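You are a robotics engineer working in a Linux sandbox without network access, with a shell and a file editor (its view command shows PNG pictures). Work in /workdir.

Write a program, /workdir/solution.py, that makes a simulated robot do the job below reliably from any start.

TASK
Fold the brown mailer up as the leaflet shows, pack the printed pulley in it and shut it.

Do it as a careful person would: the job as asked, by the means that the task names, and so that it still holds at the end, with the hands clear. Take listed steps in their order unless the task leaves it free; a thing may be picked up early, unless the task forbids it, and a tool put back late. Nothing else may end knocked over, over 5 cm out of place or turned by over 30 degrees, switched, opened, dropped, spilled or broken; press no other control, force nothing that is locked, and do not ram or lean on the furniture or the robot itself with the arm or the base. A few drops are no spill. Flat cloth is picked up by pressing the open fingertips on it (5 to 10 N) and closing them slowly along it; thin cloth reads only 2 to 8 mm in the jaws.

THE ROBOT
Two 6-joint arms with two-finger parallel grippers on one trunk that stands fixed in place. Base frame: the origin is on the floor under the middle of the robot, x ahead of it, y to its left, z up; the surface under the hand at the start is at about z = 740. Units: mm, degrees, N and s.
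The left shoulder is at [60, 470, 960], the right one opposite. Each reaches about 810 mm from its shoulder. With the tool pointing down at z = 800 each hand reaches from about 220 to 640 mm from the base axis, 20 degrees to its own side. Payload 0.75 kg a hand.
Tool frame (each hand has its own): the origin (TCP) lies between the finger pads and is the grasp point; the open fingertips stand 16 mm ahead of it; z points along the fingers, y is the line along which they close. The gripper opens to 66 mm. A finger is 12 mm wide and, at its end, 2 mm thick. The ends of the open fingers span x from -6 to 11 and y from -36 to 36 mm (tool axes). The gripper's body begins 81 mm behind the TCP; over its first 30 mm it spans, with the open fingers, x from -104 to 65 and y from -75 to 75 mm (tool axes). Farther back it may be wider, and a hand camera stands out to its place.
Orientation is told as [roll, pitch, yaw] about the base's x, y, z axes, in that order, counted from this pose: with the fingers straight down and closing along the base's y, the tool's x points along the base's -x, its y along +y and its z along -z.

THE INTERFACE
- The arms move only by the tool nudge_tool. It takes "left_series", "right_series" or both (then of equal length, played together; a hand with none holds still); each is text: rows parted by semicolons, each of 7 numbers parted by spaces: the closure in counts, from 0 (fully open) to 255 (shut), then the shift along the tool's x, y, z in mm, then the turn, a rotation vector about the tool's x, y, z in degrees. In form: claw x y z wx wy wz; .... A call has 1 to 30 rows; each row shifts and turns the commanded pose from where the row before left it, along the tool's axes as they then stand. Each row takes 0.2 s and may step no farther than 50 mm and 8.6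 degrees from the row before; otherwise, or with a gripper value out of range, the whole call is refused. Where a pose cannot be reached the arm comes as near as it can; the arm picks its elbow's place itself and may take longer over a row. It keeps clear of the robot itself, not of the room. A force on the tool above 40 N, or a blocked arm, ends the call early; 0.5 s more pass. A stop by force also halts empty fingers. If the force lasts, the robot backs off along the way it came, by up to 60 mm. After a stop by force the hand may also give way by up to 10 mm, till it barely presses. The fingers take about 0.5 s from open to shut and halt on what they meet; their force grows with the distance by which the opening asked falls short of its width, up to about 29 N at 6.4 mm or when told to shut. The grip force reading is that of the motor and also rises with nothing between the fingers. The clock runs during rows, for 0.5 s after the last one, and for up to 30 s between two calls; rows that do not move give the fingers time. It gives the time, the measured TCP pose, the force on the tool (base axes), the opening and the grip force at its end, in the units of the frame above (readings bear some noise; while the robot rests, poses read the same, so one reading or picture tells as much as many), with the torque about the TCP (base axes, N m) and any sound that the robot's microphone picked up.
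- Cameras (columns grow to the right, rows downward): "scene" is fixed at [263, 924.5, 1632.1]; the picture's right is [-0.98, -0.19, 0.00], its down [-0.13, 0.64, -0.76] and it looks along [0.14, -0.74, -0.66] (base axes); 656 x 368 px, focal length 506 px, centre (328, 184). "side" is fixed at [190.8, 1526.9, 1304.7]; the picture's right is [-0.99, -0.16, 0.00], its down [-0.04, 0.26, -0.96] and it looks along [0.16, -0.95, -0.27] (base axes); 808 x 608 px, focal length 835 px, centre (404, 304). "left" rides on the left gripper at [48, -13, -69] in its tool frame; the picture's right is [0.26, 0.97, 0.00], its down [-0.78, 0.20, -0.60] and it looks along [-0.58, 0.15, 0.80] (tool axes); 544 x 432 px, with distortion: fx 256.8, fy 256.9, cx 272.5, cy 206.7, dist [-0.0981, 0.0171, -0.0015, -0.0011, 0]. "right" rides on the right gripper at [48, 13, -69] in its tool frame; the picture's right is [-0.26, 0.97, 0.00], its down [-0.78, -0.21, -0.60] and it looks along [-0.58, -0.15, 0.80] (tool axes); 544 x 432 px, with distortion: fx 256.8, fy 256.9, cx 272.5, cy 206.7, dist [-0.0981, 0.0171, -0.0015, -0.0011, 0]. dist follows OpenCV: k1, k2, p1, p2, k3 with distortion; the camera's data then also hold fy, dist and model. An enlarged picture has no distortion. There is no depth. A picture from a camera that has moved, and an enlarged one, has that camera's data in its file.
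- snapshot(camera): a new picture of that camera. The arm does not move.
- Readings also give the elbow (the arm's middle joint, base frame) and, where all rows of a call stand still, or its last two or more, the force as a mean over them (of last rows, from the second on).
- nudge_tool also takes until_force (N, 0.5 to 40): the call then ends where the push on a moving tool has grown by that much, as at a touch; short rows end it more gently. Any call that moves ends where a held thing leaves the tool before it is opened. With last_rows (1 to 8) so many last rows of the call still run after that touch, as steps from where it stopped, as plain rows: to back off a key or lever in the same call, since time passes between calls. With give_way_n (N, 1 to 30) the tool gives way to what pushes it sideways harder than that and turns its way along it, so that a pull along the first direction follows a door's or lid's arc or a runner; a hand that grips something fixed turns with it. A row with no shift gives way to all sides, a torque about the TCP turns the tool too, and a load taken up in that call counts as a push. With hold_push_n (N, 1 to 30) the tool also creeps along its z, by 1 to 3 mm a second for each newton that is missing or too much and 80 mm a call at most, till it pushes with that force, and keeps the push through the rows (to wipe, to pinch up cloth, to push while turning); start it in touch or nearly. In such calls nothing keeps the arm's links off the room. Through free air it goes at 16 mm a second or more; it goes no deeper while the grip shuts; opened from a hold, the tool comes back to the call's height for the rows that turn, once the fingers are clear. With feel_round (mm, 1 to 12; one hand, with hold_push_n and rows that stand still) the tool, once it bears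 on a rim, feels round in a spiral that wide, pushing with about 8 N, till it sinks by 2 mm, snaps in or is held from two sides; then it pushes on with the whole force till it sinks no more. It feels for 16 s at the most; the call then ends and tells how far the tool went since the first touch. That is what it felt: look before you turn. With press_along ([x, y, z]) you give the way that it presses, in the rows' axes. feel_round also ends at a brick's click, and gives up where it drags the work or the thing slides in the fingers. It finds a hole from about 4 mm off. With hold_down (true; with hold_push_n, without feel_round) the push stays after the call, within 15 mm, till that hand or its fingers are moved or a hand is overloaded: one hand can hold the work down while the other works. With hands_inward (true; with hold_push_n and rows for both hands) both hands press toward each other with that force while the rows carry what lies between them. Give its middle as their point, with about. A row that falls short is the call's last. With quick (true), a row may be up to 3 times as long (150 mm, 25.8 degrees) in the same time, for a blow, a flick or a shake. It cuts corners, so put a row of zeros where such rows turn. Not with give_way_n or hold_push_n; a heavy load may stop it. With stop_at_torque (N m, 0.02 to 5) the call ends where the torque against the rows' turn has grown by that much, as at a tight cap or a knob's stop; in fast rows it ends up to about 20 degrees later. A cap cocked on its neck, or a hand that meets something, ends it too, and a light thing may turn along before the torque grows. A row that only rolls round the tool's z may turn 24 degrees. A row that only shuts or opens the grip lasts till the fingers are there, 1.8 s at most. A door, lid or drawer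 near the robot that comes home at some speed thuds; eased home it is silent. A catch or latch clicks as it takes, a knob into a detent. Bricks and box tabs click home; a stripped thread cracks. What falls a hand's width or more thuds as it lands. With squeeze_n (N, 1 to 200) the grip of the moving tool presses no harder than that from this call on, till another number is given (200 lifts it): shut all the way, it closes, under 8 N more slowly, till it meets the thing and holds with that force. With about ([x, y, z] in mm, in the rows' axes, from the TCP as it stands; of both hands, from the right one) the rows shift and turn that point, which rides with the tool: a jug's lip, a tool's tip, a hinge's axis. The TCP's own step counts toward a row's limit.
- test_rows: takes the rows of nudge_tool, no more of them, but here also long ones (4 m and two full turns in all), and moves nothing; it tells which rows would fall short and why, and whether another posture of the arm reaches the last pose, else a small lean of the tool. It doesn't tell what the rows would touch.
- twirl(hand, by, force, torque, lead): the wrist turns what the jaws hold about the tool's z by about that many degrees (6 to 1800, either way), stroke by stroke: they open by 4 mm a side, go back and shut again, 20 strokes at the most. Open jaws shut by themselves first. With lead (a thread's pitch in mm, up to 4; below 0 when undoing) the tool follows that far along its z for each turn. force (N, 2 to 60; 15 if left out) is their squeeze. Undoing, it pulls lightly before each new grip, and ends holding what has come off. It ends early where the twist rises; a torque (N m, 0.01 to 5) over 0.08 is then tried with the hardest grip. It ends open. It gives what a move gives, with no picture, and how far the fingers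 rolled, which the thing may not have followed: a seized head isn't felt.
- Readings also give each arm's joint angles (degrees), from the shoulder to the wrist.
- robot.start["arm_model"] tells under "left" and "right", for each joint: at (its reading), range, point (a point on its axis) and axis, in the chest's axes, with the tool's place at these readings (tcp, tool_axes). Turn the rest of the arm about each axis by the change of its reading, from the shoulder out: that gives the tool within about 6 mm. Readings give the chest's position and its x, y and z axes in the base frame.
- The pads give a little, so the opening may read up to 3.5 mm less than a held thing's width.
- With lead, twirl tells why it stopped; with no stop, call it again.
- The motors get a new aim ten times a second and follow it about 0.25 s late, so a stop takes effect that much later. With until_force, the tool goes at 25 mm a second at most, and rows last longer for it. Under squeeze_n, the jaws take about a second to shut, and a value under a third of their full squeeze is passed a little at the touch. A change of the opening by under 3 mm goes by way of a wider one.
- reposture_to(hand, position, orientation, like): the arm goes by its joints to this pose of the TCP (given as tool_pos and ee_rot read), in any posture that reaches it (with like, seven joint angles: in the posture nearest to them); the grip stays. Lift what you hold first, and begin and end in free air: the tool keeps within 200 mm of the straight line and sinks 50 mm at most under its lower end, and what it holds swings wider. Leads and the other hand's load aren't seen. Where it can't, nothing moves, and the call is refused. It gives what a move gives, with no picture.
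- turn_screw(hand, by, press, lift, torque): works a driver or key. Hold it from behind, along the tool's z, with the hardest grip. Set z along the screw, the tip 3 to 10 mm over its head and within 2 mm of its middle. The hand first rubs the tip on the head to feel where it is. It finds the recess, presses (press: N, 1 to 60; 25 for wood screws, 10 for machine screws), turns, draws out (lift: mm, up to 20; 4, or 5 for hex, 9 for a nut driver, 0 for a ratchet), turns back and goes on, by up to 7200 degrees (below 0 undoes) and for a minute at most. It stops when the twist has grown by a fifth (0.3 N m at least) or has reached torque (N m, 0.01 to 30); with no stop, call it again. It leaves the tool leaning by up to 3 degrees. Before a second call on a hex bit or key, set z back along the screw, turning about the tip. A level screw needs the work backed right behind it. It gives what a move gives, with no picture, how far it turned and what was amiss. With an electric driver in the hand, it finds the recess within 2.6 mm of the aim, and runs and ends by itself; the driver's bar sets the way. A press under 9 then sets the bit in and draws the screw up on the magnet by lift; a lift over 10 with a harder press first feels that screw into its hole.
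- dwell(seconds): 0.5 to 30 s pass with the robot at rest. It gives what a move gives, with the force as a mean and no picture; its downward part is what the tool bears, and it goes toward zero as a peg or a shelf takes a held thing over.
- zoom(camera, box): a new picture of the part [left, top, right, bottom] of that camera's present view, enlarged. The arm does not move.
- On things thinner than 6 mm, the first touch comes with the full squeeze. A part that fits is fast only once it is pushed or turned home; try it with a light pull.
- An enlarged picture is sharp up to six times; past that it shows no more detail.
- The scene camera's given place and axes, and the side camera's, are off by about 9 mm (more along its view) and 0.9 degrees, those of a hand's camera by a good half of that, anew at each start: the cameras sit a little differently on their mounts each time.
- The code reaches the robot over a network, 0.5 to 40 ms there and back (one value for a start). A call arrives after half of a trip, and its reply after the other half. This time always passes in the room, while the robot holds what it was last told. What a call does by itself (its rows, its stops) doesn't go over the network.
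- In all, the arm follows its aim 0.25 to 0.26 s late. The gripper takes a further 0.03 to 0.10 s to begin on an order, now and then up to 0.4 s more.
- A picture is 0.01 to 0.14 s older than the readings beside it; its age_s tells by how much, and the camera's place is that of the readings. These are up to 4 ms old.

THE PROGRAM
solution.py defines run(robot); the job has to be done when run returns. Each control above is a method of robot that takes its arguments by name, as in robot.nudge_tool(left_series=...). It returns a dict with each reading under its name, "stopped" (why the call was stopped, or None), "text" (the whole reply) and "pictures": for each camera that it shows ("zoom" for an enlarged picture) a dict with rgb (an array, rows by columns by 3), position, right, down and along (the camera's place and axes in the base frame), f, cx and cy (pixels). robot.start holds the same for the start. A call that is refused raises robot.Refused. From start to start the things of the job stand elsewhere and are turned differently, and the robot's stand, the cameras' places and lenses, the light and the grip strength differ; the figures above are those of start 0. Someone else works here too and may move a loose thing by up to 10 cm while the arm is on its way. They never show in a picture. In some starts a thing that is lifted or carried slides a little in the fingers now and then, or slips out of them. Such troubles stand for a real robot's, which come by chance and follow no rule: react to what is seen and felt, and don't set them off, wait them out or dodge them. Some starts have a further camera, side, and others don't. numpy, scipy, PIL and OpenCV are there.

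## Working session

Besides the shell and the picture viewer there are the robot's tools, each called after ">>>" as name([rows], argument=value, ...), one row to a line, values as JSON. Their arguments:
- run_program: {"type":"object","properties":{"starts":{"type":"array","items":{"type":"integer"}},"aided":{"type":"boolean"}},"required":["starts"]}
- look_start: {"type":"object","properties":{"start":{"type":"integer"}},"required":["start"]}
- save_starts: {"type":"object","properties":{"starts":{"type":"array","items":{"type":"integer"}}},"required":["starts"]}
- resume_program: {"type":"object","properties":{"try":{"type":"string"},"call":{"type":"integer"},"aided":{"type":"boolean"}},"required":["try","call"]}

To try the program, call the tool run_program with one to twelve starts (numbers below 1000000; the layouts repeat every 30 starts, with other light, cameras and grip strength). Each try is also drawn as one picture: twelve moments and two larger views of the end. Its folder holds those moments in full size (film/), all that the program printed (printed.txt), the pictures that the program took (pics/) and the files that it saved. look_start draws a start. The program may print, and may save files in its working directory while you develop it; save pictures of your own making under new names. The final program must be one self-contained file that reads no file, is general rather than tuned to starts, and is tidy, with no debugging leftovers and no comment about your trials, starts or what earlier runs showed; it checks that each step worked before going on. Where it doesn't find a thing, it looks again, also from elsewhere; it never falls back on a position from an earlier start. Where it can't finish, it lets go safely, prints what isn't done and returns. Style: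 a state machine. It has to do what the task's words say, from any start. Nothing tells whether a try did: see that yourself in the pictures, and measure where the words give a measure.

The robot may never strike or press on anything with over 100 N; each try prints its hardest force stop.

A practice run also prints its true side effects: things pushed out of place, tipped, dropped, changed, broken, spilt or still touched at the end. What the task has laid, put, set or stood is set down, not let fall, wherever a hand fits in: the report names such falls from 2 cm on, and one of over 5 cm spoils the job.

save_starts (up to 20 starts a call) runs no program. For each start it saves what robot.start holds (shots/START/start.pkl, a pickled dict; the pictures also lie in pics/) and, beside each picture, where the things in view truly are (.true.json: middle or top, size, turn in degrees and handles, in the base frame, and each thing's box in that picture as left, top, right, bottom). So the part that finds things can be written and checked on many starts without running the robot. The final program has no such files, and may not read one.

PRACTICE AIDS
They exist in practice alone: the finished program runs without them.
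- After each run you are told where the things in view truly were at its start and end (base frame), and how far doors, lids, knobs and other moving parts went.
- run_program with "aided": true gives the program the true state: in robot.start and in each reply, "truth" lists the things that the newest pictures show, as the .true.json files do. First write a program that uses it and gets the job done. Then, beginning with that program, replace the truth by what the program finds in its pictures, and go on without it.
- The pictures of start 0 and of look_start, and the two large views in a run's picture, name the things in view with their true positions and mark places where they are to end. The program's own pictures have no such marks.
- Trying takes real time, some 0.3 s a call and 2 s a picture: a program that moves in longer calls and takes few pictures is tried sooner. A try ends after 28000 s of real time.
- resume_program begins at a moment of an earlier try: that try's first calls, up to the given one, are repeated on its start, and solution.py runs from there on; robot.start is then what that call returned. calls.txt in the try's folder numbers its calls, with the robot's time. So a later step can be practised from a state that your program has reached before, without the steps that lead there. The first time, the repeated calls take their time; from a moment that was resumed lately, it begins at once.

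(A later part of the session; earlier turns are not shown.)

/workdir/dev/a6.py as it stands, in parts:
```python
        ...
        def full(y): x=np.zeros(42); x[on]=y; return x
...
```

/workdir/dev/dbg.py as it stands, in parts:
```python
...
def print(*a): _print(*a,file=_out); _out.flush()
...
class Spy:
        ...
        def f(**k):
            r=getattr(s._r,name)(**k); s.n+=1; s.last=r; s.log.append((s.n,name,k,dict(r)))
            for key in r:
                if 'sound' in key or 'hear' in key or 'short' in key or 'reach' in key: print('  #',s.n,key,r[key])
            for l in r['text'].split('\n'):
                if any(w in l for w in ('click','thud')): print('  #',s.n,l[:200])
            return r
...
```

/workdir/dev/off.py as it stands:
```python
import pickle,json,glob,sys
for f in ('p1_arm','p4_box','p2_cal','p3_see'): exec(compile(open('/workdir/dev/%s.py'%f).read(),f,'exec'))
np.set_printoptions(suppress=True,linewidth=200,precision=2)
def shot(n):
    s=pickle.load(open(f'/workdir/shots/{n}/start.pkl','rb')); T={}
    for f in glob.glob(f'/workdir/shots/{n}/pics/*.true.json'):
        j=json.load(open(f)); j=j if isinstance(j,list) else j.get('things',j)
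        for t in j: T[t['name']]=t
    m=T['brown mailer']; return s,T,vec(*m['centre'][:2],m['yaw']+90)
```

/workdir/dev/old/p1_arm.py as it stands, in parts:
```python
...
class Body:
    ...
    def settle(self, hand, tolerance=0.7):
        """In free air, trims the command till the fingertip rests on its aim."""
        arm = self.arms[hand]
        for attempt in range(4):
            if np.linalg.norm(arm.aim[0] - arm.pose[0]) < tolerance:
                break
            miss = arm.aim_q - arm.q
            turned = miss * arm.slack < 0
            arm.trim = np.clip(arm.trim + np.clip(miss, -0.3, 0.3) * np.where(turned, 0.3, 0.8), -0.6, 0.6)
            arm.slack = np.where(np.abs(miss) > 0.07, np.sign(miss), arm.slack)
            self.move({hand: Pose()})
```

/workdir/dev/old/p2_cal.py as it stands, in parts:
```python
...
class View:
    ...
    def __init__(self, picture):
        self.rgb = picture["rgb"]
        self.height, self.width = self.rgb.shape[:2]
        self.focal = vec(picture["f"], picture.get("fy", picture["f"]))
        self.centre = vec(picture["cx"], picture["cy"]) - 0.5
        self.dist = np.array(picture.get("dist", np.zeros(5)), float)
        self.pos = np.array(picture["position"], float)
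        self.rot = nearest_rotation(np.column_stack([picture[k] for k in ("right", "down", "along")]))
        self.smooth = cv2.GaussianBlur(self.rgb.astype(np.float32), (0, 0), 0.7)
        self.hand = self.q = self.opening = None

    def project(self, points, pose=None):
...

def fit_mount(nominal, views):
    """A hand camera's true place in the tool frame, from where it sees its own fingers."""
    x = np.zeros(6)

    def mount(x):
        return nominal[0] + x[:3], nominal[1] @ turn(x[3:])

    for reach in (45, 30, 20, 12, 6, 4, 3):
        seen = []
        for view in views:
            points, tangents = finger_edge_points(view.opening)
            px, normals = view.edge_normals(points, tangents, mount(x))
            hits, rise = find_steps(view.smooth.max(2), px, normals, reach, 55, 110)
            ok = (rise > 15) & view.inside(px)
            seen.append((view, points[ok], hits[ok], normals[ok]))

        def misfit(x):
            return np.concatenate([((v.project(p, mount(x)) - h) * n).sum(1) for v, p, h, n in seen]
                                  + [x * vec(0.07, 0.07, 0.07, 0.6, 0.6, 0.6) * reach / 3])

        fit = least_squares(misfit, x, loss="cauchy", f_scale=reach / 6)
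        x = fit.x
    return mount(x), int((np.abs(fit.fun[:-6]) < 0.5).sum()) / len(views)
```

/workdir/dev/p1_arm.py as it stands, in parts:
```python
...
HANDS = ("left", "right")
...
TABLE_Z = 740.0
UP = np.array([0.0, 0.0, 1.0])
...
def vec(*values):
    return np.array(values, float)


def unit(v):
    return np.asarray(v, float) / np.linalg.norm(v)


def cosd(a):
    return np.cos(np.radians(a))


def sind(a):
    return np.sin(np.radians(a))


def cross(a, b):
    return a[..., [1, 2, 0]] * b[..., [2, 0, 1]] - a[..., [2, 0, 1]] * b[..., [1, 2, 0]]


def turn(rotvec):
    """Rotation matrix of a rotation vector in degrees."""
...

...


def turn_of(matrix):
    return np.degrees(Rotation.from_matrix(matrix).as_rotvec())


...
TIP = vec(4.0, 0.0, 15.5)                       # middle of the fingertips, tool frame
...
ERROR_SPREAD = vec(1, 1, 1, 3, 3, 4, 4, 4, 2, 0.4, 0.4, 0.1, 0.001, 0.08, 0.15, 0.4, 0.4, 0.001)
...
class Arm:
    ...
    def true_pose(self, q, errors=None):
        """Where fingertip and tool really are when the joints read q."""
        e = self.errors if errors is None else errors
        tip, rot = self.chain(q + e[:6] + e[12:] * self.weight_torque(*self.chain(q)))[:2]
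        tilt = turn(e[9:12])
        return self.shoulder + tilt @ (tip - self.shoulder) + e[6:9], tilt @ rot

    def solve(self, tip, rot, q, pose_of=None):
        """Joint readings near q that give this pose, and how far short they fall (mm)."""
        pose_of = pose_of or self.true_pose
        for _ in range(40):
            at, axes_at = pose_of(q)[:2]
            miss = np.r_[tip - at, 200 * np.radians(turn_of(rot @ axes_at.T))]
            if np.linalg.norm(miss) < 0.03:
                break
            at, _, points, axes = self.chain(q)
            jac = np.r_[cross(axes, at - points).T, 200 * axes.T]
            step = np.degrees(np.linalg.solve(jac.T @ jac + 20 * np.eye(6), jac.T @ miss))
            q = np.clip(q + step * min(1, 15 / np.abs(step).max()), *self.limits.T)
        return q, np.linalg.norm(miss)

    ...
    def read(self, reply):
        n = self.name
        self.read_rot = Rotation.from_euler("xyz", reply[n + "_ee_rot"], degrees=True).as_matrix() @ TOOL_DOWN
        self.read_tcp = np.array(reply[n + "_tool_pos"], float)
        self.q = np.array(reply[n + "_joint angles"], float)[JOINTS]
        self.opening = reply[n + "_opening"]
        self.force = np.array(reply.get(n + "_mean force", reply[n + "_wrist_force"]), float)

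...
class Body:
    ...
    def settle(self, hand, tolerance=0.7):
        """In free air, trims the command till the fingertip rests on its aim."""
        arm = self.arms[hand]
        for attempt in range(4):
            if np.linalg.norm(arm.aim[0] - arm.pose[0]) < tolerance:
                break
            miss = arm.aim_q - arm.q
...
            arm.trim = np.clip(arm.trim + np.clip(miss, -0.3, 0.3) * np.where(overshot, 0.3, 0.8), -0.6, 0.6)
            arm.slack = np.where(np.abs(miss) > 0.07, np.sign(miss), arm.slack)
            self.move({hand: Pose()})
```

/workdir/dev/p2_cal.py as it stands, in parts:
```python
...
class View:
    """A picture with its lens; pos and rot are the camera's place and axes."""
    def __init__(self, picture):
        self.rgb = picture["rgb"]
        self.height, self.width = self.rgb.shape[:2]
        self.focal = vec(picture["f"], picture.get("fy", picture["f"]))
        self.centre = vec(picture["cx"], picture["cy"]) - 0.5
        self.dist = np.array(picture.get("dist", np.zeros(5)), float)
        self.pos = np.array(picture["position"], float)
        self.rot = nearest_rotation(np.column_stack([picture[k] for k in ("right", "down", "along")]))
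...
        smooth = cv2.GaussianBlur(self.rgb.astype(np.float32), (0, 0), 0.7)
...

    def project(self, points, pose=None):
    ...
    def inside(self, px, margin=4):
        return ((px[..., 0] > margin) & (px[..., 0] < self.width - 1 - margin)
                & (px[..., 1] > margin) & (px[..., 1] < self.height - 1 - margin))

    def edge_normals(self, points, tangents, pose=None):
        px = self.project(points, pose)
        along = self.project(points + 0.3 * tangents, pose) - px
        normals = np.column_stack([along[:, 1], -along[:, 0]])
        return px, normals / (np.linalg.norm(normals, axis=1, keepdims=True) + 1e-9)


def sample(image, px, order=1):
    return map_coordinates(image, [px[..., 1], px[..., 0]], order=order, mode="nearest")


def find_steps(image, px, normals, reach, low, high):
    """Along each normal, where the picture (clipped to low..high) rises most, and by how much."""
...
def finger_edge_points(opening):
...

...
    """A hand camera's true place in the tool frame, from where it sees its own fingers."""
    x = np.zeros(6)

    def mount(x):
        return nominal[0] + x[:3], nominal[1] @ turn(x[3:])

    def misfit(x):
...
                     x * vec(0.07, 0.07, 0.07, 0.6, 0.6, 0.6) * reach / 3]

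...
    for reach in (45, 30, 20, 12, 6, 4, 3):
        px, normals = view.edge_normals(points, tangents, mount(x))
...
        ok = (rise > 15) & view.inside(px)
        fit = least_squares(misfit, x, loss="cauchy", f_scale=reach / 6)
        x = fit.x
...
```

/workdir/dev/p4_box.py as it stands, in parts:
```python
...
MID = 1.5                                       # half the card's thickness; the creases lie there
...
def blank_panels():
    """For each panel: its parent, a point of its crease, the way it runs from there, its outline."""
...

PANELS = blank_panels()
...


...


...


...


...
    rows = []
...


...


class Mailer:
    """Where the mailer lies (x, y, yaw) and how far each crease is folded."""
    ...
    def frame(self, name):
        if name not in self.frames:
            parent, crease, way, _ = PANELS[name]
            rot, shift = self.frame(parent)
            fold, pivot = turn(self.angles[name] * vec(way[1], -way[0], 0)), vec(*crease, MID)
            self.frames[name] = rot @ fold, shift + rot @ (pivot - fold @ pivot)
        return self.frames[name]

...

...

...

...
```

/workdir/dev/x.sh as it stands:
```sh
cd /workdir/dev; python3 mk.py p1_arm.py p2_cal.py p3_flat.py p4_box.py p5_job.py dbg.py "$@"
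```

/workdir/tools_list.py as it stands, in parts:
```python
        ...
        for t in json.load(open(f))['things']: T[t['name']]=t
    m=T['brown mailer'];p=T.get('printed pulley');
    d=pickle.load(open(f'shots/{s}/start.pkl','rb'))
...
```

View /workdir/pics/m.png

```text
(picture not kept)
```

```bash
cd /workdir/dev; mkdir -p old; cp p*.py dbg.py dry.py old/; python3 - <<'E'
s=open('p2_cal.py').read()
s=s.replace('''        self.smooth = cv2.GaussianBlur(self.rgb.astype(np.float32), (0, 0), 0.7)
        self.hand = self.q = self.opening = None
''','''        self.hand = self.q = None
        smooth = cv2.GaussianBlur(self.rgb.astype(np.float32), (0, 0), 0.7)
        red, green, blue = np.log(smooth + 4).transpose(2, 0, 1)
        self.bright, self.shade = smooth.max(2), (red + green) / 2
        self.green = green - np.maximum(red, blue)
        cool = (red - blue)[(self.bright > 70) & (red < blue + 0.02) & (self.green < 0.1)]
        table = np.median(cool[cool < np.percentile(cool, 20) + 0.12]) if cool.size > 2000 else -0.22
        self.tint = (red - blue - table) / 0.76         # 0 on the blue table, 1 on the brown card
        dark = (self.bright < 75) & (np.abs(cv2.blur(self.tint, (3, 3)) - 0.42) < 0.27)
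        self.robot = cv2.dilate(cv2.erode(dark.astype(np.uint8), np.ones((4, 4))), np.ones((11, 11)))
        self.card = np.interp(self.tint, [0.2, 0.7, 0.85], [-1, -0.3, 1]) * (1 - self.robot) * (self.green < 0.1)
''')
s=s.replace("def fit_mount(nominal, views):","def fit_mount(nominal, view, opening):")
a=s.index("    for reach in (45, 30")
s=s[:a]+'''    def misfit(x):
        return np.r_[((view.project(points[ok], mount(x)) - hits[ok]) * normals[ok]).sum(1),
                     x * vec(0.07, 0.07, 0.07, 0.6, 0.6, 0.6) * reach / 3]

    points, tangents = finger_edge_points(opening)
    for reach in (45, 30, 20, 12, 6, 4, 3):
        px, normals = view.edge_normals(points, tangents, mount(x))
        hits, rise = find_steps(view.bright, px, normals, reach, 55, 110)
        ok = (rise > 15) & view.inside(px)
        fit = least_squares(misfit, x, loss="cauchy", f_scale=reach / 6)
        x = fit.x
    return mount(x), (np.abs(fit.fun[:-6]) < 0.6).sum() / len(points)
'''
open('p2_cal.py','w').write(s)
s=open('p4_box.py').read()
s=s.replace('''PANELS = blank_panels()
''','''PANELS = blank_panels()
NAMES = list(PANELS)
MAP_CORNER = vec(-120, -215)


def panel_map():
    """The number of the panel on each square millimetre of the flat blank, or -1."""
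    numbers = np.full((390, 430), -1, np.int16)
    for number, name in enumerate(NAMES):
        corners = (np.array(PANELS[name][3]) - MAP_CORNER)[:, ::-1]
        cv2.fillPoly(numbers, [np.round(corners * 8).astype(np.int32)], number, shift=3)
    return numbers


PANEL_MAP = panel_map()


def panel_at(points):
    cells = np.clip(points[..., :2] - MAP_CORNER + 0.5, 0, vec(*PANEL_MAP.shape) - 1).astype(int)
    return PANEL_MAP[cells[..., 0], cells[..., 1]]


def panel_edges():
    """Points along the panels' edges: panel number, place on the flat blank, the way out of the panel."""
    rows = []
    for number, name in enumerate(NAMES):
        corners = np.array([(u, v, MID) for u, v in PANELS[name][3]])
        sense = np.sign(cross(corners, np.roll(corners, -1, 0))[:, 2].sum())
        for a, b in zip(corners, np.roll(corners, -1, 0)):
            count = int(np.linalg.norm(b - a) / 4.5)
            for point in a + (b - a) * (np.arange(count)[:, None] + 0.5) / max(count, 1):
                on_tab = abs(point[1]) > 199 and 15 < abs(point[0]) < 42
                if not on_tab:
                    rows.append((number, point, sense * cross(unit(b - a), UP)))
    return [np.array(column) for column in zip(*rows)]


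EDGE_PANEL, EDGE_POINT, EDGE_OUT = panel_edges()
''')
s+='''
    def all_frames(self):
        return [np.array(column) for column in zip(*map(self.frame, NAMES))]

    def first_hit(self, eye, points):
        """Where the rays from eye through points first meet a panel (1 is at the point), and which."""
        rots, shifts = self.all_frames()
        start, rays = ((eye - shifts)[:, None] @ rots), (points - eye) @ rots
        share = (MID - start[..., 2]) / (rays[..., 2] + 1e-9)
        met = (panel_at(start + rays * share[..., None]) == np.arange(len(NAMES))[:, None]) & (share > 0)
        share = np.where(met, share, np.inf)
        return share.min(0), share.argmin(0)

    def edges_from(self, eye):
        """The edge points in sight: panel, flat place, place, tangent, and whether they are on the outline."""
        rots, shifts = (a[EDGE_PANEL] for a in self.all_frames())
        middles, outs = turned(rots, EDGE_POINT) + shifts, turned(rots, EDGE_OUT)
        tangents = cross(rots[:, :, 2], outs)
        beside = cross(tangents, middles - eye)
        sense = np.sign((beside * outs).sum(1, keepdims=True))
        beside *= sense / (np.linalg.norm(beside, axis=1, keepdims=True) + 1e-9)
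        face = MID * np.sign((beside * rots[:, :, 2]).sum(1, keepdims=True))
        points = middles + face * rots[:, :, 2]
        seen = (1 - self.first_hit(eye, points)[0]) * np.linalg.norm(points - eye, axis=1) < 2
        outline = np.all([np.isinf(self.first_hit(eye, points + gap * beside)[0]) for gap in (1.5, 5)], 0)
        return [a[seen] for a in (EDGE_PANEL, EDGE_POINT + face * UP, points, tangents * sense, outline)]
'''
open('p4_box.py','w').write(s)
s=open('p1_arm.py').read()
s=s.replace('''def turn_of(matrix):''','''def turned(matrices, vectors):
    return (matrices @ vectors[..., None])[..., 0]


def turn_of(matrix):''').replace("turned = miss * arm.slack < 0","overshot = miss * arm.slack < 0").replace("np.where(turned, 0.3","np.where(overshot, 0.3")
open('p1_arm.py','w').write(s)
E
cat > p3_see.py <<'E'


# ---------------------------------------------------------------- finding things

GRID = 4.0
TABLE_GRID = np.stack(np.meshgrid(np.arange(60, 900, GRID), np.arange(-600, 600, GRID), TABLE_Z, indexing="ij"), -1)[:, :, 0]


def from_above(view, image):
    px = view.project(TABLE_GRID)
    return sample(image.astype(np.float32), px) * view.inside(px)


def find_blank(view, yaws):
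    """Roughly where this picture shows the flat blank, and how well (about 1 for all of it)."""
    evidence, found = from_above(view, view.card), []
    offsets = np.stack(np.meshgrid(*[np.arange(-75, 76) * GRID] * 2, indexing="ij"), -1)
    for yaw in yaws:
        shape = (panel_at(offsets @ turn([0, 0, yaw])[:2, :2]) >= 0).astype(np.float32)
        pattern = (2 * shape - cv2.dilate(shape, np.ones((11, 11)))) / shape.sum()
        score = cv2.filter2D(evidence, -1, pattern, borderType=cv2.BORDER_CONSTANT)
        found.append((vec(*TABLE_GRID.reshape(-1, 3)[score.argmax(), :2], yaw), score.max()))
    return max(found, key=lambda f: f[1])


def match_outline(view, place):
    """Points of the flat blank's outline, where the picture shows them, and the outline's normals there."""
    box, pos, rot = Mailer(place), view.pos, view.rot

    def misfit(x):
        px = view.project(points[ok], (pos + x[:3], turn(x[3:]) @ rot))
        return np.r_[((px - hits[ok]) * normals[ok]).sum(1), x * vec(1, 1, 1, 2, 2, 2) * reach / 50]

    for reach in (20, 12, 7, 4, 3):
        _, flat, points, tangents, outline = box.edges_from(pos)
        px, normals = view.edge_normals(points, tangents, (pos, rot))
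        hits, rise = find_steps(-view.tint, px, normals, reach, -1, 0)
        ok = outline & view.inside(px) & (rise > 0.25) & (sample(view.robot, hits, 0) == 0)
        fit = least_squares(misfit, np.zeros(6), loss="cauchy", f_scale=reach / 6)
        pos, rot = pos + fit.x[:3], turn(fit.x[3:]) @ rot
    good = np.abs(fit.fun[:-6]) < 1
    print('match', view.hand, good.sum(), len(good), fit.fun[:-6][good].std().round(2))
    if good.sum() < max(40, 0.6 * len(good)):
        return None
    return flat[ok][good], hits[ok][good], normals[ok][good]
E
sed -i "s/('p1_arm','p2_cal','p4_box')/('p1_arm','p4_box','p2_cal','p3_see')/" off.py
python3 - <<'E'
from off import *
import off,time
_p=print; off.print=lambda *a:o.append('%d/%d %.2f'%a[2:])
t=time.time()
for n in range(20):
    s,T,pl=shot(n); o=[]
    for k,p in s['pictures'].items():
        v=View(p); q,sc=find_blank(v,range(-180,180,6)); o.append('| %s %.1f %d'%(k[:2],sc,np.linalg.norm(q-pl)))
        if sc>.3: match_outline(v,q)
    _p(n,' '.join(o))
_p(time.time()-t)
E
```

```text
0 | sc 1.0 18 217/218 0.22 | ri 1.1 28 249/261 0.32 | le 0.3 11 57/58 0.31 | si 1.2 29 276/279 0.20
1 | sc 1.1 19 244/250 0.30 | ri 1.0 22 175/180 0.33 | le 0.7 20 122/123 0.35 | si 1.3 26 284/286 0.24
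2 | sc 1.1 30 248/252 0.27 | ri 1.1 6 236/245 0.34 | le 0.5 48 116/119 0.28 | si 1.0 8 192/197 0.28
3 | sc 1.2 28 272/279 0.29 | ri 1.1 14 233/238 0.33 | le 0.1 596 | si 1.3 10 278/279 0.24
4 | sc 1.2 24 281/285 0.27 | ri 0.9 15 201/203 0.31 | le 0.5 3 84/86 0.36 | si 1.2 23 277/281 0.21
5 | sc 0.7 39 84/87 0.23 | ri 0.9 25 157/165 0.36 | le 0.2 60 | si 1.1 39 259/266 0.33
6 | sc 1.2 9 250/253 0.24 | ri 0.9 11 175/180 0.33 | le 0.7 23 103/105 0.31 | si 1.2 57 273/278 0.21
7 | sc 1.1 39 217/219 0.25 | ri 0.3 47 22/51 0.33 | le 0.0 580 | si 1.2 16 235/241 0.32
8 | sc 1.3 18 280/283 0.22 | ri 1.0 10 174/180 0.35 | le 0.5 12 36/38 0.29 | si 1.0 7 195/196 0.24
9 | sc 1.2 14 271/276 0.30 | ri 1.0 9 205/209 0.37 | le 0.4 19 90/96 0.31 | si 1.2 15 238/245 0.31
10 | sc 1.1 13 192/195 0.28 | ri 0.9 24 179/184 0.32 | le 0.5 53 121/123 0.32 | si 1.2 10 256/269 0.32
11 | sc 1.2 5 191/194 0.25 | ri 1.0 14 175/180 0.30 | le 0.3 42 | si 1.2 9 228/234 0.27
12 | sc 1.1 23 211/214 0.22 | ri 0.8 21 161/167 0.36 | le 0.4 21 72/75 0.34 | si 1.2 9 239/250 0.33
13 | sc 1.2 34 238/240 0.25 | ri 1.0 25 174/180 0.34 | le 0.7 27 152/157 0.35 | si 1.2 14 265/279 0.33
14 | sc 1.1 19 187/190 0.27 | ri 0.8 27 162/167 0.35 | le 0.2 68 | si 1.1 7 203/213 0.37
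15 | sc 1.1 15 201/207 0.28 | ri 0.9 7 172/174 0.33 | le 0.4 13 62/68 0.30 | si 1.0 18 192/199 0.30
16 | sc 0.8 9 177/178 0.21 | ri 0.8 35 177/181 0.34 | le 0.4 30 98/100 0.25 | si 1.2 31 236/248 0.34
17 | sc 1.3 8 294/297 0.29 | ri 1.1 13 255/262 0.30 | le 0.3 16 | si 1.2 29 244/254 0.29
18 | sc 0.7 35 109/111 0.29 | ri 0.8 4 170/177 0.34 | le 0.3 181 28/39 0.34 | si 1.3 7 249/255 0.31
19 | sc 1.2 28 286/291 0.24 | ri 1.0 12 167/169 0.30 | le 0.1 590 | si 1.2 4 274/281 0.28
23.802547454833984
```

```bash
cd /workdir/dev; cat >> p3_see.py <<'E'


def fit_arm_errors(arms, groups):
    """Fits both arms' errors, and the place of each group of sightings, to the outlines that were seen."""
    n = len(ERROR_SPREAD)
    spread = np.tile(ERROR_SPREAD, 2)

    def misfit(x):
        parts = [x[:2 * n] / spread * 1.5]
        for place, (_, sightings) in zip(x[2 * n:].reshape(-1, 3), groups):
            rot, shift = Mailer(place).frame("floor")
            for view, (points, hits, normals) in sightings:
                pose = arms[view.hand].camera_pose(view.q, x[HANDS.index(view.hand) * n:][:n])
                parts.append(0.3 * ((view.project(points @ rot.T + shift, pose) - hits) * normals).sum(1))
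        return np.concatenate(parts)

    start = np.concatenate([arms[h].errors for h in HANDS] + [place for place, _ in groups])
    fit = least_squares(misfit, start, loss="soft_l1", x_scale=np.r_[spread, np.ones(3 * len(groups))], max_nfev=12)
    for hand, errors in zip(HANDS, fit.x[:2 * n].reshape(2, n)):
        arms[hand].errors = errors
        arms[hand].aim = arms[hand].true_pose(arms[hand].aim_q)
    for group, place in zip(groups, fit.x[2 * n:].reshape(-1, 3)):
        group[0][:] = place
    return np.sqrt(np.mean(fit.fun[2 * n:] ** 2)) / 0.3


PULLEY_RADIUS, PULLEY_HEIGHT, TRAY_FLOOR = 24.0, 24.0, 4.0


def hull_middle(px):
    moments = cv2.moments(cv2.convexHull(px.astype(np.float32)))
    return vec(moments["m10"], moments["m01"]) / (moments["m00"] + 1e-9), moments["m00"]


def find_pulley(view):
    """The middle of the green pulley's underside, if this picture shows the whole of it."""
    count, labels = cv2.connectedComponents(cv2.morphologyEx((view.green > 0.17).astype(np.uint8), cv2.MORPH_OPEN, np.ones((3, 3))))
    rims = np.array([(PULLEY_RADIUS * cosd(a), PULLEY_RADIUS * sind(a), z) for a in range(0, 360, 15) for z in (0, PULLEY_HEIGHT)])
    places = TABLE_GRID[::4, ::4].reshape(-1, 3) + TRAY_FLOOR * UP
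    found = []
    for label in range(1, count):
        px = np.argwhere(labels == label)[:, ::-1]
        if len(px) < 40 or not view.inside(px, 1).all():
            continue
        middle, area = hull_middle(px)
        place = places[np.linalg.norm(view.project(places) - middle, axis=1).argmin()]
        for _ in range(4):
            slopes = (view.project(place + np.eye(3)[:2]) - view.project(place)).T
            drawn, drawn_area = hull_middle(view.project(place + rims))
            place = place + np.r_[np.linalg.lstsq(slopes, middle - drawn, rcond=None)[0], 0]
        found.append((abs(np.log(area / (drawn_area + 1) + 1e-3)), place))
    misfit, place = min(found, key=lambda f: f[0], default=(1, None))
    return place if misfit < 0.22 else None
E
python3 - <<'E'
s=open('p1_arm.py').read()
s=s.replace('''    def solve(self''','''    def camera_pose(self, q, errors=None):
        tip, rot = self.true_pose(q, errors)
        return tip + rot @ (self.mount[0] - TIP), rot @ self.mount[1]

    def solve(self''')
open('p1_arm.py','w').write(s)
E
python3 - <<'E'
from off import *
import off
_p=print; off.print=lambda *a:0
ims=[]
for n in range(20):
    s,T,pl=shot(n); o=[]; free=0
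    for k,p in s['pictures'].items():
        v=View(p); q=find_pulley(v)
        o.append('%s %s'%(k[:2],None if q is None else int(np.linalg.norm(q[:2]-T['printed pulley']['centre'][:2]))))
        if k in('scene','side'):
            q,sc=find_blank(v,np.arange(pl[2]-6,pl[2]+6)); v.pos[:2]+=pl[:2]-q[:2]
            free=free+from_above(v,((v.tint<.2)|(v.tint>.85))&(v.robot==0)&(v.green<.1))
    _p(n,*o,end=' | ')
    im=np.repeat((np.clip(free,0,1)*200).astype(np.uint8)[...,None],3,2).copy()
    for place,c in((pl,(0,0,255)),((360,-15,-5),(255,0,0))):
        R,t=Mailer(place).frame('floor')
        for P in EDGE_POINT@R.T+t: im[int((P[0]-60)/4),int((P[1]+600)/4)]=c
    im=im[::-1,::-1].copy(); cv2.putText(im,str(n),(2,14),0,.5,(0,255,255)); ims.append(im)
cv2.imwrite('/workdir/pics/m.png',np.vstack([np.hstack(ims[i:i+5]) for i in range(0,20,5)]))
E
```

```text
0 sc 16 ri None le 9 si 29 | 1 sc 21 ri None le 24 si 19 | 2 sc 40 ri 11 le 22 si 7 | 3 sc 34 ri None le None si 16 | 4 sc 24 ri None le 7 si 29 | 5 sc 49 ri None le None si 18 | 6 sc 9 ri 9 le 7 si 37 | 7 sc 26 ri None le None si 11 | 8 sc 17 ri None le 12 si 9 | 9 sc 19 ri None le 10 si 30 | 10 sc 7 ri None le 28 si 15 | 11 sc 4 ri None le 6 si 2 | 12 sc 21 ri None le 19 si 12 | 13 sc 21 ri None le 20 si 22 | 14 sc 23 ri None le 19 si 6 | 15 sc 28 ri None le 8 si 14 | 16 sc 9 ri None le None si 32 | 17 sc 12 ri None le 9 si 46 | 18 sc 39 ri None le None si 6 | 19 sc 40 ri None le None si 7 | 
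```

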